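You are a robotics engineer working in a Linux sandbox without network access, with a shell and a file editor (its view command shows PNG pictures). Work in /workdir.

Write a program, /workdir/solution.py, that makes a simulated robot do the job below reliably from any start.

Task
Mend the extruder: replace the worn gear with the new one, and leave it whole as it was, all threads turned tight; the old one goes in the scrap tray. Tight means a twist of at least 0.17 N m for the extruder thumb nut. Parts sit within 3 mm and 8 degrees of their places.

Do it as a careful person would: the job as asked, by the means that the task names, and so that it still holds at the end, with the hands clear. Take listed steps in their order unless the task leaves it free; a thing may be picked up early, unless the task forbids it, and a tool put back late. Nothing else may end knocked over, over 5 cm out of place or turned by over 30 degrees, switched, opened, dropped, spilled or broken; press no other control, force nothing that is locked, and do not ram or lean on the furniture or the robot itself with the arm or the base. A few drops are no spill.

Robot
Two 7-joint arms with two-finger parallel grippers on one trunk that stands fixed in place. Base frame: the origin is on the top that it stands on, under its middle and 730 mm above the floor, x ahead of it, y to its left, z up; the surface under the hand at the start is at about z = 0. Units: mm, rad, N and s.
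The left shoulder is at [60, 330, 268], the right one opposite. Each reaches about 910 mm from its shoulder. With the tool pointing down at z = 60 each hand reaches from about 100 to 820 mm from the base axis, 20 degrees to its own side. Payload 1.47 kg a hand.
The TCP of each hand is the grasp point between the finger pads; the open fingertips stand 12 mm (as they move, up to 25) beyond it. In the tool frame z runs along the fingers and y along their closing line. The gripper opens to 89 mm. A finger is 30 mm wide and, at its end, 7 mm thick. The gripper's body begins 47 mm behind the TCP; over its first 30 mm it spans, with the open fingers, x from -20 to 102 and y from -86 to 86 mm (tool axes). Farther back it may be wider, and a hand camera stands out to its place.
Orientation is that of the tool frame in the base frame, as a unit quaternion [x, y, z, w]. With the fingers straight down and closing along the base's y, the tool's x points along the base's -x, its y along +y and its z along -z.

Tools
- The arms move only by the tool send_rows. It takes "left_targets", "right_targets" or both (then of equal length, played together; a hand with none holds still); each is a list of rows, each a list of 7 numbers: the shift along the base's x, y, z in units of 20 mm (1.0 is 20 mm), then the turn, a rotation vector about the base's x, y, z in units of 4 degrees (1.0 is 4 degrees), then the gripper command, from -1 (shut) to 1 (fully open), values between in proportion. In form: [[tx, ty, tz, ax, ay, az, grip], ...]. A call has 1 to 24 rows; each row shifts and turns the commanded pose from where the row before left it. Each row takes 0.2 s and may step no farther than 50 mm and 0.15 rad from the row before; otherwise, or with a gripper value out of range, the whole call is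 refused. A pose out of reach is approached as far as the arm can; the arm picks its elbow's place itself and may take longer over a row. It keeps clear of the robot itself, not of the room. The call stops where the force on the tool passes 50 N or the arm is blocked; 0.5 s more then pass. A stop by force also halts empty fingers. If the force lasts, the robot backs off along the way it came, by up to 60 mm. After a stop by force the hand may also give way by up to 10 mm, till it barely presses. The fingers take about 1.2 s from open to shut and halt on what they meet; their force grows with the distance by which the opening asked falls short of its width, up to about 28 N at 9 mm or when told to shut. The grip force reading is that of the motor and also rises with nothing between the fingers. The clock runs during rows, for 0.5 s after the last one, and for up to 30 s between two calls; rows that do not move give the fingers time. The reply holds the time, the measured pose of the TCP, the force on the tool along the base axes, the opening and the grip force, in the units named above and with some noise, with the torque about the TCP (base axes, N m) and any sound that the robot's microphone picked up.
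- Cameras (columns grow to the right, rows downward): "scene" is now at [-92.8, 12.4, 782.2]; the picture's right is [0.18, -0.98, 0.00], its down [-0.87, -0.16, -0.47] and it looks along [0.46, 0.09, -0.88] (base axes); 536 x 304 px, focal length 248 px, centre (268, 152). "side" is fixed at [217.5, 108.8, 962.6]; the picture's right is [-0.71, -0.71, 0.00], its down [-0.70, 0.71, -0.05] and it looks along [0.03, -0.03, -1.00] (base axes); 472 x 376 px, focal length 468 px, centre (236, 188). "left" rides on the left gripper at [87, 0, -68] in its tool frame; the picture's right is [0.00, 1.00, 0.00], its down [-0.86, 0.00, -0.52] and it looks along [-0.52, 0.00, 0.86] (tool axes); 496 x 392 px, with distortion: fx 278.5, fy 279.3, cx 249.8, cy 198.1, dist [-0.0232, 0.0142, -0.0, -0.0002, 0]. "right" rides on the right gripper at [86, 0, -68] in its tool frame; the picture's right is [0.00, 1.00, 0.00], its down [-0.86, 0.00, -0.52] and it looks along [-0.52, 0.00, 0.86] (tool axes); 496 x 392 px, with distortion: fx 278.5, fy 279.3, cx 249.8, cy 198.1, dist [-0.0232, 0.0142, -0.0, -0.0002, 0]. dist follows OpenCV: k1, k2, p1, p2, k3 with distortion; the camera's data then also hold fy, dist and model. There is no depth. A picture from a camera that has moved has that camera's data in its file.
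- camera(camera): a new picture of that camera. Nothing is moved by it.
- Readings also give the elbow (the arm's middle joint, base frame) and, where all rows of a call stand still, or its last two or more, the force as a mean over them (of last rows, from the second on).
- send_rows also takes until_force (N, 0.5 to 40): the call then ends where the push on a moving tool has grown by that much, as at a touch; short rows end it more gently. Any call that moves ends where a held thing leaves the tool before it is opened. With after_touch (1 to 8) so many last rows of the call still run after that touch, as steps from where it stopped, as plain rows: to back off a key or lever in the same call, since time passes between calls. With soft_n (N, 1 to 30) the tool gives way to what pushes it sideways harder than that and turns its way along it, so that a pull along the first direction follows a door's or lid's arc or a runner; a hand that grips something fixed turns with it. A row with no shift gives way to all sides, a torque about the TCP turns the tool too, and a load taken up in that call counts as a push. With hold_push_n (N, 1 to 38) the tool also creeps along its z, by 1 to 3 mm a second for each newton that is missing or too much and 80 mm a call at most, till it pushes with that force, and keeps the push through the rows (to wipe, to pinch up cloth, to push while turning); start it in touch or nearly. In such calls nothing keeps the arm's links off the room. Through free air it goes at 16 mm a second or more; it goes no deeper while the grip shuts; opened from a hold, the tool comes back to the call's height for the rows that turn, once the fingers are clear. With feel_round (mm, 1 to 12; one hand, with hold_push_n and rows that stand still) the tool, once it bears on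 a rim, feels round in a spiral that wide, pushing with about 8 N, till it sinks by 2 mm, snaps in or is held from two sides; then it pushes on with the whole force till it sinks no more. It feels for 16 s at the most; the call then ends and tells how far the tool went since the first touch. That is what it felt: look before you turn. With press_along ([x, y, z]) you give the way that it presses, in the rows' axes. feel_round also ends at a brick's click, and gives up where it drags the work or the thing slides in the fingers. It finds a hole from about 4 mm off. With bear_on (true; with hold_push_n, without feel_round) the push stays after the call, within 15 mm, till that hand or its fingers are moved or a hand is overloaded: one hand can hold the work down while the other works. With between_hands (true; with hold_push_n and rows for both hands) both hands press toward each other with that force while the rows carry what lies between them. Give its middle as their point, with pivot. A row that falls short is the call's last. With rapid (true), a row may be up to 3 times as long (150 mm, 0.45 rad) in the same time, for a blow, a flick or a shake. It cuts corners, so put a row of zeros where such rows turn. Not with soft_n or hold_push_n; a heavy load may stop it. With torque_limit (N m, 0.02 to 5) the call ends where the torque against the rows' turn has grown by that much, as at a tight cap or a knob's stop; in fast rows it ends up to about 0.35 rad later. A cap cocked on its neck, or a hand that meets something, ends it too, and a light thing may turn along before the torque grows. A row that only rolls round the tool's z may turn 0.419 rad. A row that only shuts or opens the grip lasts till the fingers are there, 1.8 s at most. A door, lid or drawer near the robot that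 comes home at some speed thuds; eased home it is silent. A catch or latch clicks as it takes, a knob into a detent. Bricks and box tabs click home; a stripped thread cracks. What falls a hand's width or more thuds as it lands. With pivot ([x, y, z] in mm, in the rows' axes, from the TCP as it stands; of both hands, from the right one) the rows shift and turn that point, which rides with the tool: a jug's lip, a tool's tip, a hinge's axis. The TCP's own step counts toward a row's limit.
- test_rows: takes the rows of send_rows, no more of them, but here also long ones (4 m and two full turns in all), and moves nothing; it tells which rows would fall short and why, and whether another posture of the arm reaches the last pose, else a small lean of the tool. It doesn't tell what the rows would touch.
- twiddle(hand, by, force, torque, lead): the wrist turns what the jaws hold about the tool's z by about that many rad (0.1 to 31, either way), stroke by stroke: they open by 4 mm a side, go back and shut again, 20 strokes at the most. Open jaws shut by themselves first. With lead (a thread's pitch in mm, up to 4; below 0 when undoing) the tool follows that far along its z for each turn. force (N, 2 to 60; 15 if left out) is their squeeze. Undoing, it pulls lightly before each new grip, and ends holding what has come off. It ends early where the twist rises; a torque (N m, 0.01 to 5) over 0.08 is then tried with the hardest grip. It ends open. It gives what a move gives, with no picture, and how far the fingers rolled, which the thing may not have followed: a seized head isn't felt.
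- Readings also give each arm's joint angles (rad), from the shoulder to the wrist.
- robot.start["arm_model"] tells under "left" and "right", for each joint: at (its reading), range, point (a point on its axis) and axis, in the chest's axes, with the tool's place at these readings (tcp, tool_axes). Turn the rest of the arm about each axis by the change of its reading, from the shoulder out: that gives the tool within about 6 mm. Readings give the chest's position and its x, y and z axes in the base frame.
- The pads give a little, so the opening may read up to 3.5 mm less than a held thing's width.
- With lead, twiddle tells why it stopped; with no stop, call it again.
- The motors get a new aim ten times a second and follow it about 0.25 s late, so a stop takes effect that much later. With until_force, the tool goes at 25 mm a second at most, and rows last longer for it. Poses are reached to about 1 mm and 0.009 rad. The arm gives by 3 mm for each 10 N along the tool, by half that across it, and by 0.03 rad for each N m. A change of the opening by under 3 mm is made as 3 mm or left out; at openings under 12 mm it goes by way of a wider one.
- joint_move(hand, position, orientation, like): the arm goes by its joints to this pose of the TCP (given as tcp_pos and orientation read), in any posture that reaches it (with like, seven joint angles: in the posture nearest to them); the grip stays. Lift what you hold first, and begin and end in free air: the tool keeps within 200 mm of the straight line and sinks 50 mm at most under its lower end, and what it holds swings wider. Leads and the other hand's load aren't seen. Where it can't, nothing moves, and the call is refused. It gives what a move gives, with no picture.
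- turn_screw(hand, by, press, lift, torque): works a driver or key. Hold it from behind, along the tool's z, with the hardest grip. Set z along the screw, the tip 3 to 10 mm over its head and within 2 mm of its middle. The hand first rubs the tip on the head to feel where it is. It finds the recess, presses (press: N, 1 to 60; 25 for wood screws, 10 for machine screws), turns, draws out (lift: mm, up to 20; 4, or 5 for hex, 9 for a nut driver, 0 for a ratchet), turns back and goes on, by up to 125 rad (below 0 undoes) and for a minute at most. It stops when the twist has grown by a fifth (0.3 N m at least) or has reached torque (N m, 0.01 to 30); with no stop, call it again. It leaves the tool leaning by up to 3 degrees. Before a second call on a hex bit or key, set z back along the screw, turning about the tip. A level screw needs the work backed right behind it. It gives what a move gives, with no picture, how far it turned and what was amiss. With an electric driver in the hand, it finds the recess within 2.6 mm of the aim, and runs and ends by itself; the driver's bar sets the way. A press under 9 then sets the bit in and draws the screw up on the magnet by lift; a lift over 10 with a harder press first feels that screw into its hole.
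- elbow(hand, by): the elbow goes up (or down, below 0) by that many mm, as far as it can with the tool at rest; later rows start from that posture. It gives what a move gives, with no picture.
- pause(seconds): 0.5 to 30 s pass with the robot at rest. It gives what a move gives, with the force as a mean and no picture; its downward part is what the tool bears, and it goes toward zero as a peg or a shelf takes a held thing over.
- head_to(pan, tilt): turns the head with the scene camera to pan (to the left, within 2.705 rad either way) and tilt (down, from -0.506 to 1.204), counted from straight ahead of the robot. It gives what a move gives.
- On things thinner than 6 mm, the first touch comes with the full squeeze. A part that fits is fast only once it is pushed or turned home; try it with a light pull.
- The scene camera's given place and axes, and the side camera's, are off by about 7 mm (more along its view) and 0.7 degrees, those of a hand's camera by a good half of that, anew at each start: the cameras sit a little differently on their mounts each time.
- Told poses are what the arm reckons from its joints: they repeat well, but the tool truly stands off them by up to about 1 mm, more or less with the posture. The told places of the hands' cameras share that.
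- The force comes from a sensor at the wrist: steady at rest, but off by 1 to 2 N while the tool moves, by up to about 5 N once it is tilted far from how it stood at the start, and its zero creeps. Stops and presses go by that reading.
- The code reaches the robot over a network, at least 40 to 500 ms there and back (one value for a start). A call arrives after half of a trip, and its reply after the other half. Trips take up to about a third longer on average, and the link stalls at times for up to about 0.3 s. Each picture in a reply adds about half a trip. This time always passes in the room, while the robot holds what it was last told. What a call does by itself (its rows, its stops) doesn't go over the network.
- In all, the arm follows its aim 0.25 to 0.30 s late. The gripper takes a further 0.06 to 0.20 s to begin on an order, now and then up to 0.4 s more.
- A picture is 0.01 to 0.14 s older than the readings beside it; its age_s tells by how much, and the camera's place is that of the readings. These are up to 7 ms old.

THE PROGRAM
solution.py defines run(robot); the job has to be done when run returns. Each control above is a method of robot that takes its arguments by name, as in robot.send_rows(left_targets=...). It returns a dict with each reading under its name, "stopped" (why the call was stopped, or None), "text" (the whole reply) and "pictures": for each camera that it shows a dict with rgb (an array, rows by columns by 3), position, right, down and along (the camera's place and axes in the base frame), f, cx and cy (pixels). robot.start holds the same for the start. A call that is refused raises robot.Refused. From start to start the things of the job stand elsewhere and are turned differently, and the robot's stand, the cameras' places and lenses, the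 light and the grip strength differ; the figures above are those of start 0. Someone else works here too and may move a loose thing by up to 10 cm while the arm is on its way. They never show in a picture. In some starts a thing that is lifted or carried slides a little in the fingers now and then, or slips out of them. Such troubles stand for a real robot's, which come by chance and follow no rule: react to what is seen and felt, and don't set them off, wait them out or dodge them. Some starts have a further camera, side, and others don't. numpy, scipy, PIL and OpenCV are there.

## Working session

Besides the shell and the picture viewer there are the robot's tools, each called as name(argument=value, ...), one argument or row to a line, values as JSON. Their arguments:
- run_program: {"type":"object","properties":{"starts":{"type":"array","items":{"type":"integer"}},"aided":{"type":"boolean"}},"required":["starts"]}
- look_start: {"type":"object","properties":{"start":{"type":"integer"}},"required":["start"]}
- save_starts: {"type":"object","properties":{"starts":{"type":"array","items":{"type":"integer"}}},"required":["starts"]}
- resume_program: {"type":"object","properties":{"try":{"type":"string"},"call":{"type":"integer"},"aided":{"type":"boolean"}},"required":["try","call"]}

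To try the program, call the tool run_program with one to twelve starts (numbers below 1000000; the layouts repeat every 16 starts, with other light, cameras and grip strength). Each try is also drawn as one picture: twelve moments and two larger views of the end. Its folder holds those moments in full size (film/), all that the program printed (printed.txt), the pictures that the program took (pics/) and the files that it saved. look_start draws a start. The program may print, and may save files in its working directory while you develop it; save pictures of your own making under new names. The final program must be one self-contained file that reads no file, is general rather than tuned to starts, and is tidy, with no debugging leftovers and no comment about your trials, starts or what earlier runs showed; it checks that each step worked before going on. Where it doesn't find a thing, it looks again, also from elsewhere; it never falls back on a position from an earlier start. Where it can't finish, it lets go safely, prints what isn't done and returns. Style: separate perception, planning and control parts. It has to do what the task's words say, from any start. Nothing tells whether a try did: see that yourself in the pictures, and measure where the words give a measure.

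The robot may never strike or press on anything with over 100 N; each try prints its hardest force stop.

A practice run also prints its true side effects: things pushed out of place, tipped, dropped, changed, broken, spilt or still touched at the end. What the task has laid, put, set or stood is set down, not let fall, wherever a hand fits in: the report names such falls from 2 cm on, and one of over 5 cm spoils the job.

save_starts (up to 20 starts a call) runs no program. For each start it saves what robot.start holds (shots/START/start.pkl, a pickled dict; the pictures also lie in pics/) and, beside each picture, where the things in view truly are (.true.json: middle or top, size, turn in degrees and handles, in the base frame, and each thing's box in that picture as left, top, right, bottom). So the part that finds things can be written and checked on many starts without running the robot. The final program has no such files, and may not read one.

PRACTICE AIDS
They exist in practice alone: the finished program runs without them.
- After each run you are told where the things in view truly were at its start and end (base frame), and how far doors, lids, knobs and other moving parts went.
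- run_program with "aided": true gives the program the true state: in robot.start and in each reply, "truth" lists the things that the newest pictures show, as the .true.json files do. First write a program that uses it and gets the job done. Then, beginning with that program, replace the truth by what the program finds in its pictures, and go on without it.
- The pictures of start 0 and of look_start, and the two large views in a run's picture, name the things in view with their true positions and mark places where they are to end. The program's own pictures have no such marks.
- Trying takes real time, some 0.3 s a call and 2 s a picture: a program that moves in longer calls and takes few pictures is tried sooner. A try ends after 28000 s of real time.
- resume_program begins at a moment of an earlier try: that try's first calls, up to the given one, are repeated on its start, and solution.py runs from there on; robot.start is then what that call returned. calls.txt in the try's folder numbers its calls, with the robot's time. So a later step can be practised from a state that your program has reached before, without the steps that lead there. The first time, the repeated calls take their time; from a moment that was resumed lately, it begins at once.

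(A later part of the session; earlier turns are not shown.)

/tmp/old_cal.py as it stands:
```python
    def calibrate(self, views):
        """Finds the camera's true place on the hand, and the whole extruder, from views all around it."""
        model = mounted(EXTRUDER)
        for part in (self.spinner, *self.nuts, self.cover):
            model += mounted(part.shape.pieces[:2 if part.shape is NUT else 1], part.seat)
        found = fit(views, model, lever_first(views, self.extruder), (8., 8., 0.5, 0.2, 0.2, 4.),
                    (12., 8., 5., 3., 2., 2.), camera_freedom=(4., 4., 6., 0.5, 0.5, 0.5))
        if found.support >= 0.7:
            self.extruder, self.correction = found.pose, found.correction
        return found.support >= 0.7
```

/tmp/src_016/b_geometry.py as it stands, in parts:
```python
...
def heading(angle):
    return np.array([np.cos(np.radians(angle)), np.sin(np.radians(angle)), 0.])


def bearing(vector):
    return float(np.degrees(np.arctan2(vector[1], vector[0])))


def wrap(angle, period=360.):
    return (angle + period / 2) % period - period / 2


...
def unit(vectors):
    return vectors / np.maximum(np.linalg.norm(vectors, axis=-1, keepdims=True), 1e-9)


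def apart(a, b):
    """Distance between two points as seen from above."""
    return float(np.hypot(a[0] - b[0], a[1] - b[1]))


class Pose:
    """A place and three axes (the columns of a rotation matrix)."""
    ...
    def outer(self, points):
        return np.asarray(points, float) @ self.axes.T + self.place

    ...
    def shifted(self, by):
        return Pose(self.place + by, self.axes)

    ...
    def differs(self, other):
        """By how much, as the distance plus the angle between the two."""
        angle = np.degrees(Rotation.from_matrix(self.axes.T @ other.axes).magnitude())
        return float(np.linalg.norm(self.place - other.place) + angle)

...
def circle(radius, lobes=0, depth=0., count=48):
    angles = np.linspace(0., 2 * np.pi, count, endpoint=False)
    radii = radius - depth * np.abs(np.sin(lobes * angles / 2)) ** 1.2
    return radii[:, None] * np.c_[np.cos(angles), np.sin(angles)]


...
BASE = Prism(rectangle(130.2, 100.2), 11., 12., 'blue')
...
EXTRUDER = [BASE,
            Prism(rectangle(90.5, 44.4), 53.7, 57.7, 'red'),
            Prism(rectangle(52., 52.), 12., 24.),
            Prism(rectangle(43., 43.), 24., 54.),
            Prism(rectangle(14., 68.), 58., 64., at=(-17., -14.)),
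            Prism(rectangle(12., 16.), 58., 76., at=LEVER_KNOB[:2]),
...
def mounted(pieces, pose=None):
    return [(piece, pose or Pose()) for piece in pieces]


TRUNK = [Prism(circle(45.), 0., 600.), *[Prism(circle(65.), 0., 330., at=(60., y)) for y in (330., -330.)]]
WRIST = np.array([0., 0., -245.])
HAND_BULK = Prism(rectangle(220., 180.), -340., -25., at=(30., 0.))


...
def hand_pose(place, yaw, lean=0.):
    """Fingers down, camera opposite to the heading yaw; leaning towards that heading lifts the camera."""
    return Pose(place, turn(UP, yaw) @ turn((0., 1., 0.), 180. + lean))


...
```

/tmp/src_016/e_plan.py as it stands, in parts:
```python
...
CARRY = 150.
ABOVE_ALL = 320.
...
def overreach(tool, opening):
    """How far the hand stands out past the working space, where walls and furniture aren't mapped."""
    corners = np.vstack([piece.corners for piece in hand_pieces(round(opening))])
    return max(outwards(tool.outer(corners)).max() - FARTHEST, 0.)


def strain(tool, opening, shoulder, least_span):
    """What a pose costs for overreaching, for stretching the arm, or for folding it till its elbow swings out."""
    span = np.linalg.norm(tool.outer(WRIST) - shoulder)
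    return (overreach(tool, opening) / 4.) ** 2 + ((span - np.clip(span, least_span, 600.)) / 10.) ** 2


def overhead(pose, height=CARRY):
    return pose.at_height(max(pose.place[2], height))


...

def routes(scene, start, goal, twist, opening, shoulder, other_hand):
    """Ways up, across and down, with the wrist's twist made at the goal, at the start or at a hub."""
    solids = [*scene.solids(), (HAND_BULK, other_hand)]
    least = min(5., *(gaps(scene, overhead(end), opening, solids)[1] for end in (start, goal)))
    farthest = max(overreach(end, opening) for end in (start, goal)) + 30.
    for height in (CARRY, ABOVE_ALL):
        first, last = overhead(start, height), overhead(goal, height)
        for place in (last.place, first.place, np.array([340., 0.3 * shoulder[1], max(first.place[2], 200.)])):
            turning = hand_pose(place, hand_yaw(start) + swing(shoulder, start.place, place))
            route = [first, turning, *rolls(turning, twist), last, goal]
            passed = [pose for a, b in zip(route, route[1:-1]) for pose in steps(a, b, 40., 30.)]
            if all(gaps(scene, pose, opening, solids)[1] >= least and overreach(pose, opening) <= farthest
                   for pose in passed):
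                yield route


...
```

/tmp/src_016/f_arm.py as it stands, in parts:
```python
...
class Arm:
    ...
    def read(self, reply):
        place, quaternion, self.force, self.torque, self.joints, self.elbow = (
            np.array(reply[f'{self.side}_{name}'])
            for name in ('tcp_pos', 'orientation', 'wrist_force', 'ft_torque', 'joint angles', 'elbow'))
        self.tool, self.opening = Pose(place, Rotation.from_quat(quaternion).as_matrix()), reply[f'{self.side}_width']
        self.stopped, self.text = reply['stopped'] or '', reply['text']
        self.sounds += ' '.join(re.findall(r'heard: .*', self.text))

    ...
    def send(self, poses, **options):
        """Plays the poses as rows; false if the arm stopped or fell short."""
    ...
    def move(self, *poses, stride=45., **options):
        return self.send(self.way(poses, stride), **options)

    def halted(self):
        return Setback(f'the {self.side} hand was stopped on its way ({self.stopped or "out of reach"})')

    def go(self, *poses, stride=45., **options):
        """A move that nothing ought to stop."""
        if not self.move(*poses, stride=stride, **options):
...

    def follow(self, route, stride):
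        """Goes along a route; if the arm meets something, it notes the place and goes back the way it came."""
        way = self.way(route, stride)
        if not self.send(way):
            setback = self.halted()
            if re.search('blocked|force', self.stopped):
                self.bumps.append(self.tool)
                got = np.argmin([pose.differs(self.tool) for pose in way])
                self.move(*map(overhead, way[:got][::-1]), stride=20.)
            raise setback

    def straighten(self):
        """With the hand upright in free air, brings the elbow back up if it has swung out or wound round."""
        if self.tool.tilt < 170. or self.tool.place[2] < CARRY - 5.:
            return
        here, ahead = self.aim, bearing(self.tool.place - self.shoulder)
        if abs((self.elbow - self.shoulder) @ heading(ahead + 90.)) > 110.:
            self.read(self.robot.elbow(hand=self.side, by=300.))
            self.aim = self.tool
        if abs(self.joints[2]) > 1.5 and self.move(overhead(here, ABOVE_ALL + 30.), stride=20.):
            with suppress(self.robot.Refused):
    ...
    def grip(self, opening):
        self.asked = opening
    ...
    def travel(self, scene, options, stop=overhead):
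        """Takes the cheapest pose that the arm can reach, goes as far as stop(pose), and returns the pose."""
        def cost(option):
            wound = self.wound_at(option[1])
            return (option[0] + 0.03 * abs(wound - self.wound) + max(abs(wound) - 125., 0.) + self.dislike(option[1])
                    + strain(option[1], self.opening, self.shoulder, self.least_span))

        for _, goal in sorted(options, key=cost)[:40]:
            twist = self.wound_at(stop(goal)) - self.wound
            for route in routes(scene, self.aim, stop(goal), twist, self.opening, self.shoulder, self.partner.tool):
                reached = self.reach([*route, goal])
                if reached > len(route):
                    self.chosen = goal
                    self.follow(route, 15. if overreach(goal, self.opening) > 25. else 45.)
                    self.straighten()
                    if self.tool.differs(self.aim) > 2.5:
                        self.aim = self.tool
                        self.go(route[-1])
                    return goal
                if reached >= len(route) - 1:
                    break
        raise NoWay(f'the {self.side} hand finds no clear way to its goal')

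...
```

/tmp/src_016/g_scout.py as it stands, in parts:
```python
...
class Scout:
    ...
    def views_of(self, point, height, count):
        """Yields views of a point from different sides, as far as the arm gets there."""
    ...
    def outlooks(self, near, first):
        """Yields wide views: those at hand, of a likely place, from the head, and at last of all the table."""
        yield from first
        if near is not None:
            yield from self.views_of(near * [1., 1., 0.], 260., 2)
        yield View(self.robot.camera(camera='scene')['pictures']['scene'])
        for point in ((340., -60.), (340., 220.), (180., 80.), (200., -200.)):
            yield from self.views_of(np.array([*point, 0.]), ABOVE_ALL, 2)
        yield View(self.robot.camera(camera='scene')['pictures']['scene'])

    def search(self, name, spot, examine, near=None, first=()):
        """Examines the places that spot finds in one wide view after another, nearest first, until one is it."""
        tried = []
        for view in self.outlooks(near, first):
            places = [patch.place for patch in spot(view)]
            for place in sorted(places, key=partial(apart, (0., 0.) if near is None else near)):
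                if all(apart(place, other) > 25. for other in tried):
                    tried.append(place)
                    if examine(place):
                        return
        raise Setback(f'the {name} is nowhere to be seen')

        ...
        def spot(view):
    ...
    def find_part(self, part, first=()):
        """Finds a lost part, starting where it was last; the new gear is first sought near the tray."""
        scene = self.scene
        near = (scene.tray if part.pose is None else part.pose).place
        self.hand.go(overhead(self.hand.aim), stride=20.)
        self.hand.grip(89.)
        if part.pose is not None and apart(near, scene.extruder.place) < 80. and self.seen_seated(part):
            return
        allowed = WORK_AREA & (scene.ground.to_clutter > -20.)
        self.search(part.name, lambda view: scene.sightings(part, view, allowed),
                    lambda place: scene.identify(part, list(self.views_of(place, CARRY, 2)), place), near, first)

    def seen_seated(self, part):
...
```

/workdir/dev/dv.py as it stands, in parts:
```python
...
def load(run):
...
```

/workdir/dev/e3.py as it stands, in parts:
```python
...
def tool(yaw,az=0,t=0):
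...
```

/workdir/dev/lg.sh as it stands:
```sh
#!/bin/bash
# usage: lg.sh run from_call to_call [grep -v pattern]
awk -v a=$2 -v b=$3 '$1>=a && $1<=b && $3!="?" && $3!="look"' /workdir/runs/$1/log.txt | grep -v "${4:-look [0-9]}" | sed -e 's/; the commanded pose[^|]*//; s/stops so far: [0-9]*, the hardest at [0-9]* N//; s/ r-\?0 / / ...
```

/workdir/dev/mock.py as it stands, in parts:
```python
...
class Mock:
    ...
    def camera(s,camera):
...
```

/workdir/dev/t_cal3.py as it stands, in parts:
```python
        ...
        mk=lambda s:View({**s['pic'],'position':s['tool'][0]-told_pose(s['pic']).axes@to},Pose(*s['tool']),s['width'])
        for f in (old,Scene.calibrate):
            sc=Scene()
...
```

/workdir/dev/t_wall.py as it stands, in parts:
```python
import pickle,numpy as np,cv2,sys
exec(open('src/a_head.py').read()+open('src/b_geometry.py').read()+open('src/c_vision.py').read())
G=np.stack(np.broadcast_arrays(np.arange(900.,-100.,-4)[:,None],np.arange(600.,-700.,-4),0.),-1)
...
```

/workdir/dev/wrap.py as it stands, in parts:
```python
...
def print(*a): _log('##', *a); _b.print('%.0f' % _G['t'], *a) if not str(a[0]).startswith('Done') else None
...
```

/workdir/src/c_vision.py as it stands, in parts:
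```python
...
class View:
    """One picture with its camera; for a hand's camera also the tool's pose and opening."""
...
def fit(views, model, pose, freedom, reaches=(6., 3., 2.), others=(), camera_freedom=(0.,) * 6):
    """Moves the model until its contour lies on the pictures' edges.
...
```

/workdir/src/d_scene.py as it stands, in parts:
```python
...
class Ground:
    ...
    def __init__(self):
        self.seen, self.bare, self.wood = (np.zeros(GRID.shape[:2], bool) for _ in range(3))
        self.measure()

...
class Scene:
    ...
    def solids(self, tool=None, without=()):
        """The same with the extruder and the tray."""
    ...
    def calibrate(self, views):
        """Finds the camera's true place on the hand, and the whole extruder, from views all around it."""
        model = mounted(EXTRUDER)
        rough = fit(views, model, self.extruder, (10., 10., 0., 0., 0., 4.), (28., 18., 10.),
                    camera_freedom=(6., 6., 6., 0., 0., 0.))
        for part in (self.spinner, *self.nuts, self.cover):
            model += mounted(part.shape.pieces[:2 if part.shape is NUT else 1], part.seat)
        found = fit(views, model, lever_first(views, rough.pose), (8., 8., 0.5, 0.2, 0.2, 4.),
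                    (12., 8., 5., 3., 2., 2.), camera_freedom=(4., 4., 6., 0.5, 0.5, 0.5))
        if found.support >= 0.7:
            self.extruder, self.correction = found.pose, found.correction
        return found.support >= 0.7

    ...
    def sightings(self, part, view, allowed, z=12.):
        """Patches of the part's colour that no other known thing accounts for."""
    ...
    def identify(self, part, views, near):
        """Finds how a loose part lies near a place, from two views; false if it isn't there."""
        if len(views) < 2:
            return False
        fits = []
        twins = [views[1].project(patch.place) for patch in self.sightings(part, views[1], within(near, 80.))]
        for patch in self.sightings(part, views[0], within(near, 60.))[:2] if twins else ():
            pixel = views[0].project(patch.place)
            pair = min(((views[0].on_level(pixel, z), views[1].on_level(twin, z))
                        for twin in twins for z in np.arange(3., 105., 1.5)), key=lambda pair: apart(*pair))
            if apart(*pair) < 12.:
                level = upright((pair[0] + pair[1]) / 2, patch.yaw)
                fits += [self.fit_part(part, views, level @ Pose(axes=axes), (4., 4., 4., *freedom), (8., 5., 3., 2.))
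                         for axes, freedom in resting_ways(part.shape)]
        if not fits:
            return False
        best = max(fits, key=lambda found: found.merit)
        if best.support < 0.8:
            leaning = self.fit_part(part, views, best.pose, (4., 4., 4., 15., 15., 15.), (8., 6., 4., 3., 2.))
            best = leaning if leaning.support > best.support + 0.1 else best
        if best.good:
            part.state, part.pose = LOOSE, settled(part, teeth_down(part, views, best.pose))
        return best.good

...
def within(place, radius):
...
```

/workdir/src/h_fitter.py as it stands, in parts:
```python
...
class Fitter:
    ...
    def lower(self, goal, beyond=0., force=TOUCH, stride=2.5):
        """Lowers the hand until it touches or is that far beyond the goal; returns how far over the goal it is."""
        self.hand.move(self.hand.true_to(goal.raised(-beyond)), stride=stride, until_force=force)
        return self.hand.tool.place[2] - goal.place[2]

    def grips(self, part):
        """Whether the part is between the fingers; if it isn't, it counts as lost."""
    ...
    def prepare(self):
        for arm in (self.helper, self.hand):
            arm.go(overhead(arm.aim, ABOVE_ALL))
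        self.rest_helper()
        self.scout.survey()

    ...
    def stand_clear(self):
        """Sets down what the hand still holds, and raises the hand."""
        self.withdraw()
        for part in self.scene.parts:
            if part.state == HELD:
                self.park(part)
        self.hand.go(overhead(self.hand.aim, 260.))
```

```bash
cd /workdir; python3 - <<'E'
p='src/d_scene.py'; s=open(p).read()
s=s.replace('''        model = mounted(EXTRUDER)
        rough = fit(views, model, self.extruder, (10., 10., 0., 0., 0., 4.), (28., 18., 10.),
                    camera_freedom=(6., 6., 6., 0., 0., 0.))
''','''        rough = fit(views, mounted([BASE]), self.extruder, (10., 10., 0., 0., 0., 4.), (30., 20., 12., 6.),
                    self.solids(without=[EXTRUDER]) + mounted(EXTRUDER[1:], self.extruder), (6., 6., 6., 0., 0., 0.))
        model = mounted(EXTRUDER)
''')
open(p,'w').write(s)
E
sed -i 's/for f in (old,Scene.calibrate)/for f in (Scene.calibrate,)/; s/range(3)/range(5)/' dev/t_cal3.py; time python3 dev/t_cal3.py $(ls runs | grep -E '^01[26]' | grep -v start31)
```

```text
012_start17  +12>0.5 | +17>0.5 | +10>0.5 | +10>0.5 | +9>0.5 |
012_start19  +12>0.4 | +10>0.4 | +11>0.4 | +5>0.4 | +11>0.4 |
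012_start20  +9>0.2 | +6>0.2 | +12>0.2 | +15>0.2 | +5>0.2 |
012_start21  +11>0.3 | +11>0.3 | +9>0.3 | +15>0.3 | +11>0.3 |
012_start23  +9>0.6 | +12>0.6 | +15>0.6 | +11>0.6 | +12>0.6 |
012_start24  +10>0.1 | +13>0.1 | +8>0.1 | +7>0.1 | +14>0.1 |
012_start25  +10>0.6 | +9>0.6 | +11>0.6 | +9>0.6 | +8>0.6 |
012_start26  +16>1.2 | +7>1.2 | +15>1.2 | +10>1.2 | +9>1.2 |
012_start27  +17>0.8 | +9>0.8 | +9>0.8 | +17>0.8 | +17>0.8 |
012_start29  +7>0.5 | +10>0.5 | +11>0.5 | +8>0.5 | +12>0.5 |
012_start30  +10>0.6 | +10>0.6 | +16>0.6 | +11>0.6 | +9>0.6 |
016_start32  +13>0.5 | +14>0.5 | +14>0.5 | +10>0.5 | +6>0.5 |
016_start34  +7>0.8 | +9>0.8 | +11>0.8 | +9>0.8 | +11>0.8 |
016_start35  +11>0.5 | +7>0.5 | +11>0.5 | +13>0.5 | +7>0.5 |
016_start37  +10>0.8 | +11>0.8 | +13>0.8 | +6>0.8 | +11>0.8 |
016_start38  +14>1.0 | +8>1.0 | +9>1.0 | +10>1.0 | +12>1.0 |
016_start39  +9>0.9 | +5>0.9 | +9>0.9 | +9>0.9 | +11>0.9 |
016_start41  +7>0.1 | +11>0.1 | +9>0.1 | +14>0.1 | +10>0.1 |
016_start43  +10>0.6 | +10>0.6 | +17>0.6 | +9>0.6 | +11>0.6 |
016_start44  +6>0.7 | +13>0.7 | +12>0.7 | +9>0.7 | +10>0.7 |
016_start45  +13>0.9 | +7>0.9 | +9>0.9 | +14>0.9 | +13>0.9 |
016_start46  +7>0.9 | nofind | +14>0.9 | nofind | +6>0.8 |
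016_start47  +7>0.6 | +12>0.6 | +4>0.6 | +10>0.6 | +12>0.6 |
real	1m37.822s
user	1m35.566s
sys	0m1.147s
```

```bash
cd /workdir; grep -h -E "travel r .* l[1-9][0-9] " runs/01[0-6]*/log.txt /dev/null | head -0; for r in runs/01[0-6]*; do grep -E "travel r .* l[1-9][0-9] " $r/log.txt | sed "s#^#${r#runs/} #" | cut -c1-130; done; python3 - <<'E'
import pickle,numpy as np,glob
s=pickle.load(open(sorted(glob.glob('/workdir/shots/*/start.pkl'))[0],'rb'))
np.set_printoptions(suppress=True,precision=2)
m=s['arm_model']['right']
for k in m: print(k,np.array(m[k]))
E
```

```text
010_start2  281  400.4 travel r [415.4 19. 31. ] y-180 l68 cost 25 of 141
012_start23  277  356.1 travel r [190.1 -25.7 28.9] y-90 l68 cost 37 of 142
016_start34   52   59.4 travel r [399.9 95.8 29.5] y-90 l68 cost 10 +0 of 130 q [-38. 71. 87.] sw -277
016_start37   76   69.2 travel r [399.8 94.4 28.4] y-90 l68 cost 10 +0 of 129 q [-36. 66. 88.] sw -266
016_start39   58   57.6 travel r [422.4 117. 28.6] y-120 l68 cost 34 +0 of 131 q [17. 33. 29.] sw -88
at [ 0.62 -0.18  0.07  2.03  0.01  1.29 -2.46]
range [[-3.05  3.05]
 [-2.02  2.06]
 [-3.05  3.05]
 [-0.05  3.16]
 [-3.05  3.05]
 [-1.66  3.11]
 [-3.05  3.05]]
point [[  60.  -330.     0. ]
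 [  60.  -330.     0. ]
 [  17.1 -360.5  288.3]
 [  57.  -327.7  297.7]
 [ 328.5 -105.8  278.5]
 [ 328.5 -105.8  278.5]
 [ 387.4  -57.9  181.5]]
axis [[ 0.    0.    1.  ]
 [-0.58  0.81  0.  ]
 [-0.15 -0.1   0.98]
 [-0.63  0.77 -0.01]
 [ 0.75  0.61 -0.27]
 [-0.63  0.78  0.  ]
 [-0.    0.   -1.  ]]
slides [False False False False False False False]
tcp [387.4 -57.8  31.7]
tool_axes [[-1.  0.  0.]
 [ 0.  1.  0.]
 [-0.  0. -1.]]grep: runs/011_start2/log.txt: No such file or directory
grep: runs/013_start23/log.txt: No such file or directory
grep: runs/014_start29/log.txt: No such file or directory
grep: runs/015_start29/log.txt: No such file or directory
```

```bash
cd /workdir; cat > dev/t_ik.py <<'E'
exec(open('/workdir/dev/dv.py').read())
from scipy.optimize import least_squares
st=pickle.load(open(sorted(glob.glob('/workdir/shots/*/start.pkl'))[0],'rb')); M=st['arm_model']['right']; CH=np.array(st['chest position'])
def fk(q):
    T=Pose(); pts=[]
    for i in range(7):
        p=np.array(M['point'][i]); pts.append(T.outer(p)+CH)
        R=Rotation.from_rotvec(unit(np.array(M['axis'][i]))*(q[i]-M['at'][i])).as_matrix(); T=T@Pose(p-R@p,R)
    return (T@Pose(M['tcp'],np.array(M['tool_axes']).T)).shifted(CH),pts
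def ik(goal,q0,sw=0.):
    def r(q):
        T,p=fk(q); ah=bearing(p[5]-p[0])
        return np.r_[T.place-goal.place,200*Rotation.from_matrix(T.axes@goal.axes.T).as_rotvec(),0.05*((p[3]-p[0])@heading(ah+90)-sw)]
    s=least_squares(r,q0); return s.x,s.cost
if __name__=='__main__':
  for P in ((400,96,29),(190,-26,29),(422,117,39)):
    print(P)
    for yaw in range(-180,180,30):
        q=np.array(M['at']); 
        for l in (0,17,34,51,68): q,c=ik(hand_pose(P,yaw,l),q)
        T,p=fk(q); w=T.outer(WRIST); D=wrap(yaw-bearing(p[0]-w))
        print('  yaw',yaw,'q',np.degrees(q).round(),'j6',p[5].round(),'model %.0f'%(w[2]-70*np.cos(np.radians(D))),'D %.0f'%D,'X' if c>1 else '')
E
python3 dev/t_ik.py
```

```text
(400, 96, 29)
  yaw -180 q [ 71.  36.   0. 121. -99.  62. 156.] j6 [197.  65. 186.] model 103 D -75 
  yaw -150 q [ 68.  54.   0. 131.  37. -72.   3.] j6 [179. -36.  51.] model 64 D -35 
  yaw -120 q [ 44.  53.   0. 135. -15. -76.  -2.] j6 [ 269. -125.   51.] model 53 D 15 
  yaw -90 q [  35.   33.    0.  128.  117.   58. -162.] j6 [ 376. -106.  188.] model 85 D 60 
  yaw -60 q [  29.   43.    0.  109.   79.   71. -150.] j6 [ 469. -100.  182.] model 125 D 93 
  yaw -30 q [  30.   59.    0.   77.   53.   93. -143.] j6 [556. -46. 178.] model 156 D 120 
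  yaw 0 q [  26.   91.   46.   23.    0.  120. -129.] j6 [597.  23. 173.] model 186 D 144 X
  yaw 30 q [  38.   85.   24.   23.   -0.  126. -154.] j6 [541. 103. 223.] model 234 D 166 X
  yaw 60 q [  57.   83.  -10.   23.    0.  128. -191.] j6 [428. 203. 237.] model 246 D -175 X
  yaw 90 q [  73.   88.  -38.   23.   -0.  123. -222.] j6 [318. 261. 195.] model 208 D -154 X
  yaw 120 q [  71.   70.    0.   57.  -46.  105. -218.] j6 [256. 251. 177.] model 166 D -130 
  yaw 150 q [  74.   49.    0.   97.  -66.   79. -214.] j6 [201. 162. 180.] model 139 D -105 
(190, -26, 29)
  yaw -180 q [104.  24.   0. 147. -73.  71. 170.] j6 [-11. -39. 191.] model 142 D -108 
  yaw -150 q [ 102.   16.    0.  164. -108.   68.  180.] j6 [  16. -126.  192.] model 108 D -79 
  yaw -120 q [  76.   68.   -0.  163.   17. -117.   14.] j6 [  78. -257.   53.] model 56 D -21 
  yaw -90 q [  37.   14.    0.  171.  129.   71. -184.] j6 [ 195. -226.  192.] model 85 D 59 
  yaw -60 q [  30.   20.    0.  155.   87.   68. -174.] j6 [ 284. -203.  192.] model 128 D 96 
  yaw -30 q [  32.   28.    0.  136.   58.   75. -166.] j6 [ 355. -142.  190.] model 156 D 120 
  yaw 0 q [  41.   38.    0.  117.   37.   88. -164.] j6 [391. -47. 189.] model 174 D 140 
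  yaw 30 q [  51.   46.    0.  101.   20.   99. -168.] j6 [372.  61. 190.] model 186 D 158 
  yaw 60 q [  64.   50.    0.   92.    4.  106. -178.] j6 [293. 146. 192.] model 191 D 176 
  yaw 90 q [  77.   49.    0.   95.  -13.  103. -188.] j6 [180. 175. 191.] model 189 D -166 
  yaw 120 q [  88.   42.    0.  109.  -29.   93. -195.] j6 [ 73. 139. 190.] model 180 D -148 
  yaw 150 q [  98.   33.    0.  128.  -48.   81. -196.] j6 [  5.  57. 189.] model 165 D -129 
(422, 117, 39)
  yaw -180 q [ 69.  38.   0. 116. -99.  61. 152.] j6 [218.  82. 194.] model 111 D -73 
  yaw -150 q [  59.   30.    0.  129. -144.   51.  167.] j6 [256.   2. 200.] model 73 D -34 
  yaw -120 q [ 44.  52.   0. 131. -16. -71.  -1.] j6 [ 292. -105.   61.] model 63 D 15 
  yaw -90 q [  36.   34.    0.  123.  116.   56. -158.] j6 [393. -85. 197.] model 94 D 59 
  yaw -60 q [  30.   45.    0.  102.   78.   72. -146.] j6 [487. -82. 190.] model 134 D 92 
  yaw -30 q [  30.   64.    0.   66.   54.   96. -139.] j6 [577. -30. 184.] model 165 D 119 
  yaw 0 q [  26.   90.   47.   23.   -0.  117. -128.] j6 [599.  23. 190.] model 206 D 144 X
  yaw 30 q [  37.   83.   25.   23.   -0.  123. -153.] j6 [545. 101. 241.] model 256 D 166 X
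  yaw 60 q [  57.   81.  -11.   23.    0.  125. -192.] j6 [430. 203. 256.] model 269 D -174 X
  yaw 90 q [  73.   87.  -40.   23.   -0.  120. -224.] j6 [322. 261. 210.] model 228 D -153 X
  yaw 120 q [  71.   79.    0.   39.  -49.  111. -226.] j6 [270. 271. 181.] model 175 D -129 
  yaw 150 q [  73.   52.    0.   90.  -67.   80. -218.] j6 [220. 180. 187.] model 147 D -104 
```

```bash
cd /workdir; W=260 dev/lg.sh 016_start39 510 526 | head -24; grep -c blocked runs/01[026]*/log.txt | grep -v ':0'; cat runs/016_start39/printed.txt | tail -3
```

```text
 510 610.0 sightings nut 1 []
 512 613.6 > r 13 [34 -126.9 0 ] r-210 = [200.4 -267.7 320.2] y90 l0.2 q86 F [0.3 0.1 0.2] T-0.02 w88.8 hardest press of base, trunk or arm so far: 54 N | stops so far: 1
 513 614.8 ! elbow right [5 -68 8 147 8 101 100] right hand out of reach, approached as far as the arm can: row 1 | hardest press of base, trunk or arm so far: 54 N | stops so far: 1
 514 615.7 > r 1 [-0.4 -0.1 -0.1] = [200.3 -267.9 320.2] y-270 l0.2 q100 F [0.3 0 0.2] T-0.02 w88.8 hardest press of base, trunk or arm so far: 54 N | stops so far: 1
 514 615.7 travel r [200 -268 320] y90 l0 cost 12 +3 of 36 q [5 -68 8] sw 87
 515 615.7 sightings nut 1 [[190, -28]]
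 516 615.7 sightings nut 1 [[192, -14]]
 516 615.7 ## Setback: the nut 1 is nowhere to be seen.
 517 616.9 > r 1 [0 0 0] = [200.3 -267.9 320.2] y-270 l0.2 q100 F [0.2 0 0.2] T-0.02 w88.8 hardest press of base, trunk or arm so far: 54 N | stops so far: 1
 519 622.1 > r 21 [259.9 249 -60 ] r240 = [334.5 -141.7 286.5] y-37 l0.7 q-69 F [0.3 0 0.1] T-0.02 w88.8 the right forearm leant on something, up to 55 N | hardest press of base, trunk or arm so far: 54 N | stops so far: 2 | stop 19: the arm was blocked (forea
 520 627.5 > r 24 [-134.5 -126.3 33.5] r-196 = [199.9 -267.5 319.3] y-233 l0.2 q71 F [0.4 0.2 0.2] T-0.02 w88.8 hardest press of base, trunk or arm so far: 54 N | stops so far: 2
 521 628.4 > r 1 [0 0 0] r-19 = [199.9 -267.3 320.2] y-251 l0.2 q83 F [0.3 0.2 0.1] T-0.02 w88.8 hardest press of base, trunk or arm so far: 54 N | stops so far: 2
 521 628.4 ## Setback: the right hand was stopped on its way (stop 19 (right hand): the arm was blocked (forearm on something outside)
 522 629.2 > r 1 [0 0 0] = [199.9 -267.4 320.1] y-251 l0.2 q83 F [0.3 0.1 0.1] T-0.02 w88.8 hardest press of base, trunk or arm so far: 54 N | stops so far: 2
 524 633.5 > r 17 [240.9 260 -5 ] r221 = [440.8 -7.7 314.9] y-30 l0.2 q-108 F [0.2 0 0.1] T-0.02 w88.8 hardest press of base, trunk or arm so far: 54 N | stops so far: 2
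 524 633.5 travel r [440.9 -8 315 ] y-30 l0 cost 25 +0 of 36 q [4 5 38] sw -13
 525 633.5 sightings nut 1 []
runs/012_start21/log.txt:28
runs/016_start39/log.txt:3
825 Setback: the thumb nut 1 is nowhere to be seen.
825 Not done: fit the thumb nut 1; fit the thumb nut 2; fit the spinner; see that the worn gear is still in the tray.
cpu 38 calls 723 pics 180
```

```bash
cd /workdir; for s in 32 34 35 37 38 41 43 44 45 47; do echo "== $s: $(tail -1 runs/016_start$s/log.txt | cut -c1-60) elbow/jm: $(awk '$3=="!"{printf "%s ", substr($4,1,1) substr($5,1,1)}' runs/016_start$s/log.txt) feel: $(grep -c feel_ runs/016_start$s/log.txt) hold: $(grep -c hold_down runs/016_start$s/log.txt)"; grep '## Setback' runs/016_start$s/log.txt | cut -c1-120; grep -o 'heard: [^|]*' runs/016_start$s/log.txt | sort | uniq -c | tr '\n' ';'; echo; done
```

```text
== 32:  475  698.7 ## The extruder is mended. elbow/jm: er  feel: 0 hold: 1
      1 heard: pop;      1 heard: snap ;
== 34:  539  824.5 ## The extruder is mended. elbow/jm: er  feel: 3 hold: 1
      1 heard: pop;      1 heard: snap ;
== 35:  495  665.6 ## The extruder is mended. elbow/jm: er  feel: 1 hold: 1
      1 heard: pop;      1 heard: snap ;
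== 37:  525  700.4 ## The extruder is mended. elbow/jm: er er  feel: 1 hold: 1
  41   34.5 ## Setback: the new gear was not where it had been.
      1 heard: pop;      1 heard: snap ;
== 38:  524  787.4 ## The extruder is mended. elbow/jm:  feel: 0 hold: 1
 263  401.3 ## Setback: the right hand was stopped on its way (stopped in row 6 (right hand): the held thing left the to
      1 heard: pop;      1 heard: snap ;
== 41:  481  657.1 ## The extruder is mended. elbow/jm: el er er  feel: 2 hold: 1
      1 heard: pop;      1 heard: snap ;
== 43:  471  701.9 ## The extruder is mended. elbow/jm: el  feel: 0 hold: 1
 368  545.8 ## Setback: the thumb nut 2 was not where it had been.
      1 heard: pop;      1 heard: snap ;
== 44:  495  660.1 ## The extruder is mended. elbow/jm: er  feel: 1 hold: 1
      1 heard: pop;      1 heard: snap ;
== 45:  548  758.3 ## The extruder is mended. elbow/jm: er  feel: 0 hold: 1
 375  523.0 ## Setback: the thumb nut 2 was not where it had been.
 495  694.2 ## Setback: the spinner slid in the fingers.
      1 heard: pop;      1 heard: snap ;
== 47:  483  738.5 ## The extruder is mended. elbow/jm:  feel: 2 hold: 1
 321  481.8 ## Setback: the thumb nut 1 slid in the fingers.
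      1 heard: pop;      1 heard: snap ;
```

```bash
cd /workdir; W=200 dev/lg.sh 016_start38 256 290 | head -44; echo; n=$(grep -n 'set_down worn' runs/016_start44/log.txt | awk '{print $2}'); W=170 dev/lg.sh 016_start44 $((n-6)) $((n+8))
```

```text
 256 392.3 > r 4 [0.1 1.1 -76.7] = [244 -20.2 72.9] y-75 l0.3 q-47 F [0.3 0.4 0.3] T-0.01 w30.0 
 257 392.3 loose new gear True 1.00/86 [244.1 -20.4 19 ] y0.0 t0.0 TRUE [244 -20 19] y26 t0
 258 394.1 > r 3 [0.1 -0.2 -5 ] = [244 -20.8 68.6] y-75 l0.3 q-47 F [0.4 0.5 0.6] T0.00 w30.0 
 259 396.5 > r 8 [0.1 0.4 -19 ] {'until': 4.0} = [244.2 -20.6 49.3] y-75 l0.3 q-45 F [0.1 0.2 0.7] T0.00 w30.0 
 259 396.5 height 0.0 off [0.1 -0.2]
 260 397.6 > r 2 [-0.1 0.2 -4 ] {'until': 4.0} = [244.2 -20.5 44.7] y-75 l0.3 q-44 F [0 0.3 0.6] T-0.01 w30.0 
 260 397.6 height -0.6 off [0.1 -0.1]
 261 399.2 > r 1 [0 0 0] = [244.1 -20.5 44.7] y-75 l0.3 q-44 F [0.2 0 0.5] T-0.01 w17.6 
 262 399.2 level new gear 0.93/57 [0.5 0.1 -25.7] y-105.0 t0.3
 262 399.2 outline new gear 0.93/57 [0.1 0.1 -26 ] y-105.0 t2.1 change [0.2 -0.4 -0.3] y-0.0 t2.3 TRUE [244 -20 19] y26 t0
 263 401.3 > r 9 [0 0 104.7] = [243.6 -19.8 103.3] y-75 l0.4 q-48 F [0.1 0.3 0.3] T-0.01 w0.0 stop 6: the held thing left the tool
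 263 401.3 ## Setback: the right hand was stopped on its way (stop 6 (right hand): the held thing left the tool
 264 402.6 > r 1 [0 0 0] = [243.7 -19.9 103.3] y-75 l0.3 q-48 F [0 0.3 0.2] T-0.01 w12.1 
 265 404.2 > r 4 [0 0 46.7] = [242.8 -20 150.4] y-75 l0.2 q-50 F [0 0.3 0.2] T-0.01 w12.1 
 266 406.2 > r 1 [0 0 0] = [242.9 -20.1 150.2] y-75 l0.3 q-50 F [0 0.1 0.4] T-0.01 w88.9 
 268 408.3 > r 5 [-38.2 22.4 110 ] r45 = [205.4 2.4 260.1] y-30 l0.1 q-89 F [0.2 0.4 0.4] T0.00 w88.9 
 268 408.3 travel r [205.4 2.6 260 ] y-30 l0 cost 0 +0 of 36 q [52 -23 13] sw 27
 269 408.3 sightings new gear [[246, -24]]
 271 410.6 > r 4 [40.6 -26.6 -110 ] = [245.6 -24.2 149.5] y-30 l0.2 q-94 F [0.2 0.3 0.3] T-0.01 w88.9 
 271 410.6 travel r [246 -24 150] y-30 l0 cost 0 +0 of 36 q [49 -15 10] sw 13
 274 413.8 > r 8 [0 0 0] r-180 = [246.1 -24.2 149.7] y-210 l0.4 q78 F [0.2 0.3 0.5] T-0.01 w88.9 
 274 413.8 travel r [246 -24 150] y-210 l0 cost 0 +0 of 36 q [23 -19 35] sw 55
 275 413.8 sightings new gear [[240, -20]]
 275 413.8 sightings new gear [[248, -26]]
 275 413.8 identify new gear [246 -24 12] True [242.7 -22.3 19 ] y0.0 t0.0 TRUE [243 -22 19] y33 t0
 275 413.8 * grasp new gear loose rise 0.00 TRUE [243 -22 19] y33 t0
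 276 416.3 > r 1 [0 0 0] = [246 -24.5 149.5] y-210 l0.2 q78 F [0.1 0.3 0.3] T-0.01 w30.0 
 278 417.9 > r 2 [-3.3 1.7 0 ] = [242.3 -22.2 149.7] y-210 l0.2 q78 F [0.2 0.3 0.2] T-0.01 w30.0 
 278 417.9 travel r [242.7 -22.3 45.3] y-210 l0 cost 0 +0 of 120 q [23 -19 35] sw 55
 279 417.9 loose new gear True 1.00/82 [243.1 -22 19 ] y0.0 t0.0 TRUE [243 -22 19] y33 t0
 280 419.9 > r 4 [0.8 0.2 -76.7] = [242.7 -21.8 73.8] y-210 l0.2 q84 F [0.2 0.3 0.4] T-0.01 w30.0 
 281 419.9 loose new gear True 0.98/85 [243.3 -22 19 ] y0.0 t0.0 TRUE [243 -22 19] y33 t0
 282 421.7 > r 3 [0.6 -0.2 -5 ] = [243.7 -22.1 68.7] y-210 l0.2 q85 F [0.1 0.1 0.6] T0.00 w30.0 
 283 424.2 > r 8 [-0.4 0.1 -19 ] {'until': 4.0} = [243.1 -22.1 49.2] y-210 l0.2 q89 F [0.1 0.3 0.3] T0.00 w30.0 
 283 424.2 height -0.1 off [-0.2 -0.1]
 284 425.4 > r 2 [0.2 0.1 -4 ] {'until': 4.0} = [244.1 -22.4 45.6] y-210 l0.2 q89 F [0.1 0.3 0.6] T-0.01 w30.0 
 284 425.4 height 0.3 off [0.8 -0.4]
 285 427.2 > r 1 [0 0 0] = [244.1 -22.4 45.6] y-210 l0.2 q89 F [0 0.2 0.4] T-0.02 w16.8 
 286 427.2 level new gear 0.95/56 [-1.1 -0.1 -26.6] y29.8 t0.2
 286 427.2 outline new gear 1.00/55 [-0.6 -0.1 -26.1] y29.8 t1.9 change [0.4 -0.2 0.5] y0.0 t2.0 TRUE [243 -21 19] y37 t0
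 287 430.2 > r 9 [0 0 104.7] = [243.2 -22.3 150.1] y-210 l0.1 q78 F [0.2 0.1 -0.2] T-0.02 w16.8 
 287 430.2 * offer new gear held rise 0.00 TRUE [242 -21 123] y37 t0
 289 433.0 > r 9 [-93.4 73.3 0 ] r137 = [150.1 51.3 150.3] y-73 l0.0 q-36 F [0.1 0.2 -0.2] T0.00 w16.8 
 289 433.0 travel r [150.5 51.2 94.5] y-73 l0 cost 62 +0 of 2 q [44 -10 32] sw 29

 250 330.4 tray True 0.91/176 [422 -125.3 16.2] y102.3 t0.0 TRUE [422 -125 17] y101 t8
 252 332.4 > r 3 [-2.8 -3.1 -20 ] r30 = [420.7 -126.5 149.8] y-89 l0.1 q-64 F [0 0.2 -0.1] T0.00 w17.9 
 252 332.4 travel r [421.9 -126.4 45.6] y-90 l0 cost -57 +0 of 60 q [1 -5 29] sw 12
 253 332.4 tray True 0.78/176 [422.3 -127.1 14.7] y101.9 t0.0 TRUE [422 -125 17] y101 t8
 254 334.2 > r 4 [1.5 -1.7 -72.8] = [422.2 -127 76.7] y-90 l0.1 q-58 F [-0.1 0.2 -0.1] T0.00 w17.9 
 255 334.2 tray True 0.69/142 [422.1 -127.6 15.3] y101.7 t0.0 TRUE [422 -125 17] y101 t8
 256 335.5 > r 2 [-0.2 -1.7 -4.5] = [422.6 -129 72.5] y-90 l0.1 q-58 F [0.2 0.3 -0.3] T0.00 w17.9 
 256 335.5 * set_down worn gear held rise 0.00 TRUE [423 -129 46] y-90 t0
 257 338.6 > r 16 [-0.6 0.3 -40 ] {'until': 3.0} = [422.1 -128.3 47.2] y-90 l0.1 q-55 F [0.1 -0.1 0.7] T0.00 w17.9 stop 12: touch;
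 257 338.6 height 2.5 off [0.1 0.4]
 258 339.8 > r 1 [0 0 0] = [422.3 -129.5 47.2] y-90 l0.1 q-55 F [0.1 0.1 0.4] T0.00 w30.1 
 259 341.2 > r 4 [0 0 35] = [421.3 -129.1 81.7] y-90 l0.1 q-59 F [-0.1 0.1 0 ] T0.01 w30.1 
 261 342.8 > r 4 [-0.8 3.8 87.8] = [421 -125.2 169.7] y-90 l0.0 q-64 F [0 -0.1 0.2] T-0.01 w30.1 
 261 342.8 travel r [422.1 -125.7 170 ] y-90 l0 cost 0 +0 of 36 q [1 -7 28] sw 17
 262 342.8 tray True 0.77/176 [424.3 -127.3 14.5] y100.1 t0.0 TRUE [424 -125 17] y99 t7
 263 342.8 tray True 0.80/176 [424.5 -127.5 14.5] y99.8 t0.0 TRUE [424 -125 17] y99 t7
 263 342.8 in tray True [429 -139 17.5] y0.0 t0.0 TRUE [428 -139 20] y-94 t7
 263 342.8 ## Done: put the worn gear in the scrap tray.
 263 342.8 * grasp new gear loose rise 0.00 TRUE [203 1 10] y116 t0
 264 344.4 > r 1 [0 0 0] = [421 -125.3 169.5] y-90 l0.0 q-64 F [-0.1 0.1 0.3] T0.00 w30.1 
```

```bash
cd /workdir; python3 - <<'E'
def edit(p,*pairs):
    s=open(p).read()
    for a,b in pairs:
        assert s.count(a)==1,(p,a)
        s=s.replace(a,b)
    open(p,'w').write(s)
edit('src/d_scene.py',
('''        if len(views) < 2:
            return False
        fits = []
''','''        fits, heights = [], np.arange(3., 105. if apart(near, self.extruder.place) < 90. else 40., 1.5)
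'''),
('''for twin in twins for z in np.arange(3., 105., 1.5)), key''','''for twin in twins for z in heights), key'''))
edit('src/g_scout.py',
('''        """Yields wide views: those at hand, of a likely place, from the head, and at last of all the table."""
        yield from first
        if near is not None:
            yield from self.views_of(near * [1., 1., 0.], 260., 2)
        yield View(self.robot.camera(camera='scene')['pictures']['scene'])
        for point in ((340., -60.), (340., 220.), (180., 80.), (200., -200.)):
            yield from self.views_of(np.array([*point, 0.]), ABOVE_ALL, 2)
        yield View(self.robot.camera(camera='scene')['pictures']['scene'])
''','''        """Yields wide views: those at hand, of a likely place, from the head, and at last of all the table."""
        yield from first
        if near is not None:
            yield from self.views_of(near * [1., 1., 0.], 260., 2)
        yield View(self.robot.camera(camera='scene')['pictures']['scene'])
        for point in ((320., -100.), (340., 220.), (180., 40.)):
            yield from self.views_of(np.array([*point, 0.]), ABOVE_ALL, 2)
        yield View(self.robot.camera(camera='scene')['pictures']['scene'])
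'''),
('''        """Examines the places that spot finds in one wide view after another, nearest first, until one is it."""
        tried = []
        for view in self.outlooks(near, first):
            places = [patch.place for patch in spot(view)]
            for place in sorted(places, key=partial(apart, (0., 0.) if near is None else near)):
                if all(apart(place, other) > 25. for other in tried):
''','''        """Examines the places that spot finds in one wide view after another, in a growing circle."""
        tried, distance = [], partial(apart, (0., 0.) if near is None else near)
        for count, view in enumerate(self.outlooks(near, first)):
            radius = np.inf if near is None else 200. + 50. * max(count - len(first) - 1, 0)
            for place in sorted((patch.place for patch in spot(view)), key=distance):
                if distance(place) < radius and all(apart(place, other) > 25. for other in tried):
'''),
('''        self.hand.go(overhead(self.hand.aim), stride=20.)
        self.hand.grip(89.)
''','''        self.hand.move(overhead(self.hand.aim), stride=20.)
        self.hand.grip(89.)
'''),
('''        self.search(part.name, lambda view: scene.sightings(part, view, allowed),
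                    lambda place: scene.identify(part, list(self.views_of(place, CARRY, 2)), place), near, first)
''','''        self.search(part.name, lambda view: scene.sightings(part, view, allowed), partial(self.examine, part),
                    near, first)

    def examine(self, part, place):
        """Looks at a place from several sides until two views agree on how the part lies there."""
        showing = []
        for count, view in enumerate(self.views_of(place, CARRY, 4)):
            if self.scene.sightings(part, view, within(place, 60.)):
                if any(self.scene.identify(part, [other, view], place) for other in showing):
                    return True
                showing.append(view)
            if count and len(showing) in (0, 3):
                break
        return False
'''))
edit('src/b_geometry.py',
('''WRIST = np.array([0., 0., -245.])
''','''WRIST = np.array([0., 0., -245.])
WRIST_OFFSET = 76.
'''))
edit('src/e_plan.py',
('''def strain(tool, opening, shoulder, least_span):
    """What a pose costs for overreaching, for stretching the arm, or for folding it till its elbow swings out."""
    span = np.linalg.norm(tool.outer(WRIST) - shoulder)
    return (overreach(tool, opening) / 4.) ** 2 + ((span - np.clip(span, least_span, 600.)) / 10.) ** 2
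''','''def strain(tool, opening, shoulder, least_span):
    """What a pose costs for overreaching, for stretching the arm, for folding it till its elbow swings out,
    or for leaning towards the shoulder till the wrist's joint, which lies beside the tool's axis, hangs low."""
    wrist = tool.outer(WRIST)
    span, level_span = np.linalg.norm(wrist - shoulder), apart(wrist, shoulder)
    joint_height = wrist[2] + WRIST_OFFSET * tool.axes[:, 2] @ heading(bearing(shoulder - wrist))
    return ((overreach(tool, opening) / 4.) ** 2 + ((span - np.clip(span, least_span, 600.)) / 10.) ** 2
            + (max(0.75 * least_span - level_span, 0.) / 10.) ** 2 + (max(88. - joint_height, 0.) / 1.5) ** 2)
'''),
('''def routes(scene, start, goal, twist, opening, shoulder, other_hand):
''','''def routes(scene, start, goal, twist, opening, shoulder, other_hand, cramped):
'''),
('''        for place in (last.place, first.place, np.array([340., 0.3 * shoulder[1], max(first.place[2], 200.)])):
''','''        hub = np.array([340., 0.3 * shoulder[1], max(first.place[2], 200.)])
        for place in sorted((last.place, first.place, hub), key=cramped):
'''))
edit('src/f_arm.py',
('''    def follow(self, route, stride):
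        """Goes along a route; if the arm meets something, it notes the place and goes back the way it came."""
        way = self.way(route, stride)
        if not self.send(way):
            setback = self.halted()
            if re.search('blocked|force', self.stopped):
                self.bumps.append(self.tool)
                got = np.argmin([pose.differs(self.tool) for pose in way])
                self.move(*map(overhead, way[:got][::-1]), stride=20.)
            raise setback

    def straighten(self):
        """With the hand upright in free air, brings the elbow back up if it has swung out or wound round."""
        if self.tool.tilt < 170. or self.tool.place[2] < CARRY - 5.:
            return
        here, ahead = self.aim, bearing(self.tool.place - self.shoulder)
        if abs((self.elbow - self.shoulder) @ heading(ahead + 90.)) > 110.:
            self.read(self.robot.elbow(hand=self.side, by=300.))
            self.aim = self.tool
''','''    def cramped(self, place):
        return apart(place, self.shoulder) < 0.75 * self.least_span

    def follow(self, route, stride):
        """Goes along a route, in short stages where the elbow tends to swing out."""
        way = self.way(route, stride)
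        if not any(pose.tilt < 125. or self.cramped(pose.place) for pose in way):
            return self.send(way) or self.retreat(way)
        for first in range(0, len(way), 3):
            self.send(way[first:first + 3]) or self.retreat(way)
            self.raise_elbow()

    def retreat(self, way):
        """Gives up a way; if the arm has met something, it notes the place and goes back as it came."""
        setback = self.halted()
        if re.search('blocked|force', self.stopped):
            self.bumps.append(self.tool)
            got = np.argmin([pose.differs(self.tool) for pose in way])
            self.move(*map(overhead, way[:got][::-1]), stride=20.)
        raise setback

    def raise_elbow(self):
        """With the hand in free air, brings the elbow back up if it has swung out."""
        sideways = heading(bearing(self.tool.outer(WRIST) - self.shoulder) + 90.)
        if self.tool.place[2] > CARRY - 5. and abs((self.elbow - self.shoulder) @ sideways) > 110.:
            self.read(self.robot.elbow(hand=self.side, by=300.))
            self.aim = self.tool

    def straighten(self):
        """With the hand upright in free air, puts the arm right if it has swung out or wound round."""
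        if self.tool.tilt < 170. or self.tool.place[2] < CARRY - 5.:
            return
        here, ahead = self.aim, bearing(self.tool.place - self.shoulder)
        self.raise_elbow()
'''),
('''            for route in routes(scene, self.aim, stop(goal), twist, self.opening, self.shoulder, self.partner.tool):
''','''            for route in routes(scene, self.aim, stop(goal), twist, self.opening, self.shoulder, self.partner.tool,
                                self.cramped):
'''))
edit('src/h_fitter.py',
('''stride=stride, until_force=force)
        return''','''stride=stride, until_force=force)
        if 'blocked' in self.hand.stopped:
            raise self.hand.halted()
        return'''),
('''            arm.go(overhead(arm.aim, ABOVE_ALL))''','''            arm.move(overhead(arm.aim, ABOVE_ALL))'''),
('''        self.hand.go(overhead(self.hand.aim, 260.))''','''        self.hand.move(overhead(self.hand.aim, 260.))'''))
# tidy follow
edit('src/f_arm.py',
('''        if not any(pose.tilt < 125. or self.cramped(pose.place) for pose in way):
            return self.send(way) or self.retreat(way)
        for first in range(0, len(way), 3):
            self.send(way[first:first + 3]) or self.retreat(way)
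            self.raise_elbow()
''','''        awkward = any(pose.tilt < 125. or self.cramped(pose.place) for pose in way)
        stage = 3 if awkward else 24
        for first in range(0, len(way), stage):
            if not self.send(way[first:first + stage]):
                self.retreat(way)
            if awkward:
                self.raise_elbow()
'''))
E
for s in 34 47; do echo == $s; grep -E ' ext |hold_down|## |  R ' runs/016_start$s/log.txt | sed 's/  */ /g' | cut -c1-100 | awk '/ ext /{k=$(NF-4) $(NF-3) $(NF-1); if(k==p) next; p=k} {print}' | head -42; done
```

```text
== 34
 6 8.7 ext True 0.99/161 [284.2 126.7 0. ] y-89.9 t0.0 TRUE [279. 127. 50.] y-90 t0
 38 38.4 ## Done: find the extruder, the tray and the new gear.
 70 82.8 ## Done: have the new gear standing ready.
 85 99.7 * hold_down
 114 147.9 ## Done: take off the spinner.
 172 251.2 ## Done: take off the thumb nut 1.
 232 355.1 ## Done: take off the thumb nut 2.
 236 360.1 ext True 0.87/195 [277.3 126.7 0. ] y-89.6 t0.1 TRUE [278. 127. 50.] y-90 t0
 254 382.1 ## Done: take off the cover.
 285 415.0 ## Done: put the worn gear in the scrap tray.
 310 463.9 ext True 0.99/234 [276.4 123.6 0. ] y-89.9 t0.1 TRUE [276. 124. 50.] y-90 t0
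 310 463.9 ## Done: fit the new gear.
 335 510.4 ext True 0.93/198 [276.9 120.3 0. ] y-90.2 t0.1 TRUE [277. 121. 50.] y-90 t0
 335 510.4 ## Done: fit the cover.
 410 630.6 ext True 1.00/140 [277.3 120.4 0. ] y-91.1 t0.1 TRUE [278. 120. 50.] y-91 t0
 410 630.6 ## Done: fit the thumb nut 1.
 485 752.5 ## Done: fit the thumb nut 2.
 534 819.6 ## Done: fit the spinner.
 538 822.3 ## Done: see that the worn gear is still in the tray.
 539 824.5 ## The extruder is mended.
== 47
 6 8.9 ext True 0.99/204 [166.3 80.5 0. ] y-47.8 t0.0 TRUE [157. 77. 50.] y-47 t0
 38 39.6 ## Done: find the extruder, the tray and the new gear.
 38 39.6 ## Done: have the new gear standing ready.
 51 55.5 * hold_down
 78 102.5 ## Done: take off the spinner.
 82 106.2 ext True 0.97/176 [157.9 77.1 -0. ] y-48.0 t0.1 TRUE [157. 77. 50.] y-48 t0
 132 199.7 ## Done: take off the thumb nut 1.
 195 307.2 ## Done: take off the thumb nut 2.
 199 312.9 ext True 0.98/198 [157.1 76.8 -0. ] y-47.7 t0.1 TRUE [157. 76. 50.] y-47 t0
 217 335.7 ## Done: take off the cover.
 248 368.5 ## Done: put the worn gear in the scrap tray.
 273 406.7 ext True 0.98/235 [157.5 75.9 -0. ] y-47.8 t0.1 TRUE [158. 76. 50.] y-47 t0
 273 406.7 ## Done: fit the new gear.
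 298 453.5 ext True 0.98/195 [159.7 72.3 -0. ] y-47.2 t0.1 TRUE [160. 72. 50.] y-47 t0
 298 453.5 ## Done: fit the cover.
 321 481.8 ## Setback: the thumb nut 1 slid in the fingers.
 387 593.3 ## Done: fit the thumb nut 1.
 455 705.3 ## Done: fit the thumb nut 2.
 478 733.6 ## Done: fit the spinner.
 482 736.5 ## Done: see that the worn gear is still in the tray.
 483 738.5 ## The extruder is mended.
```

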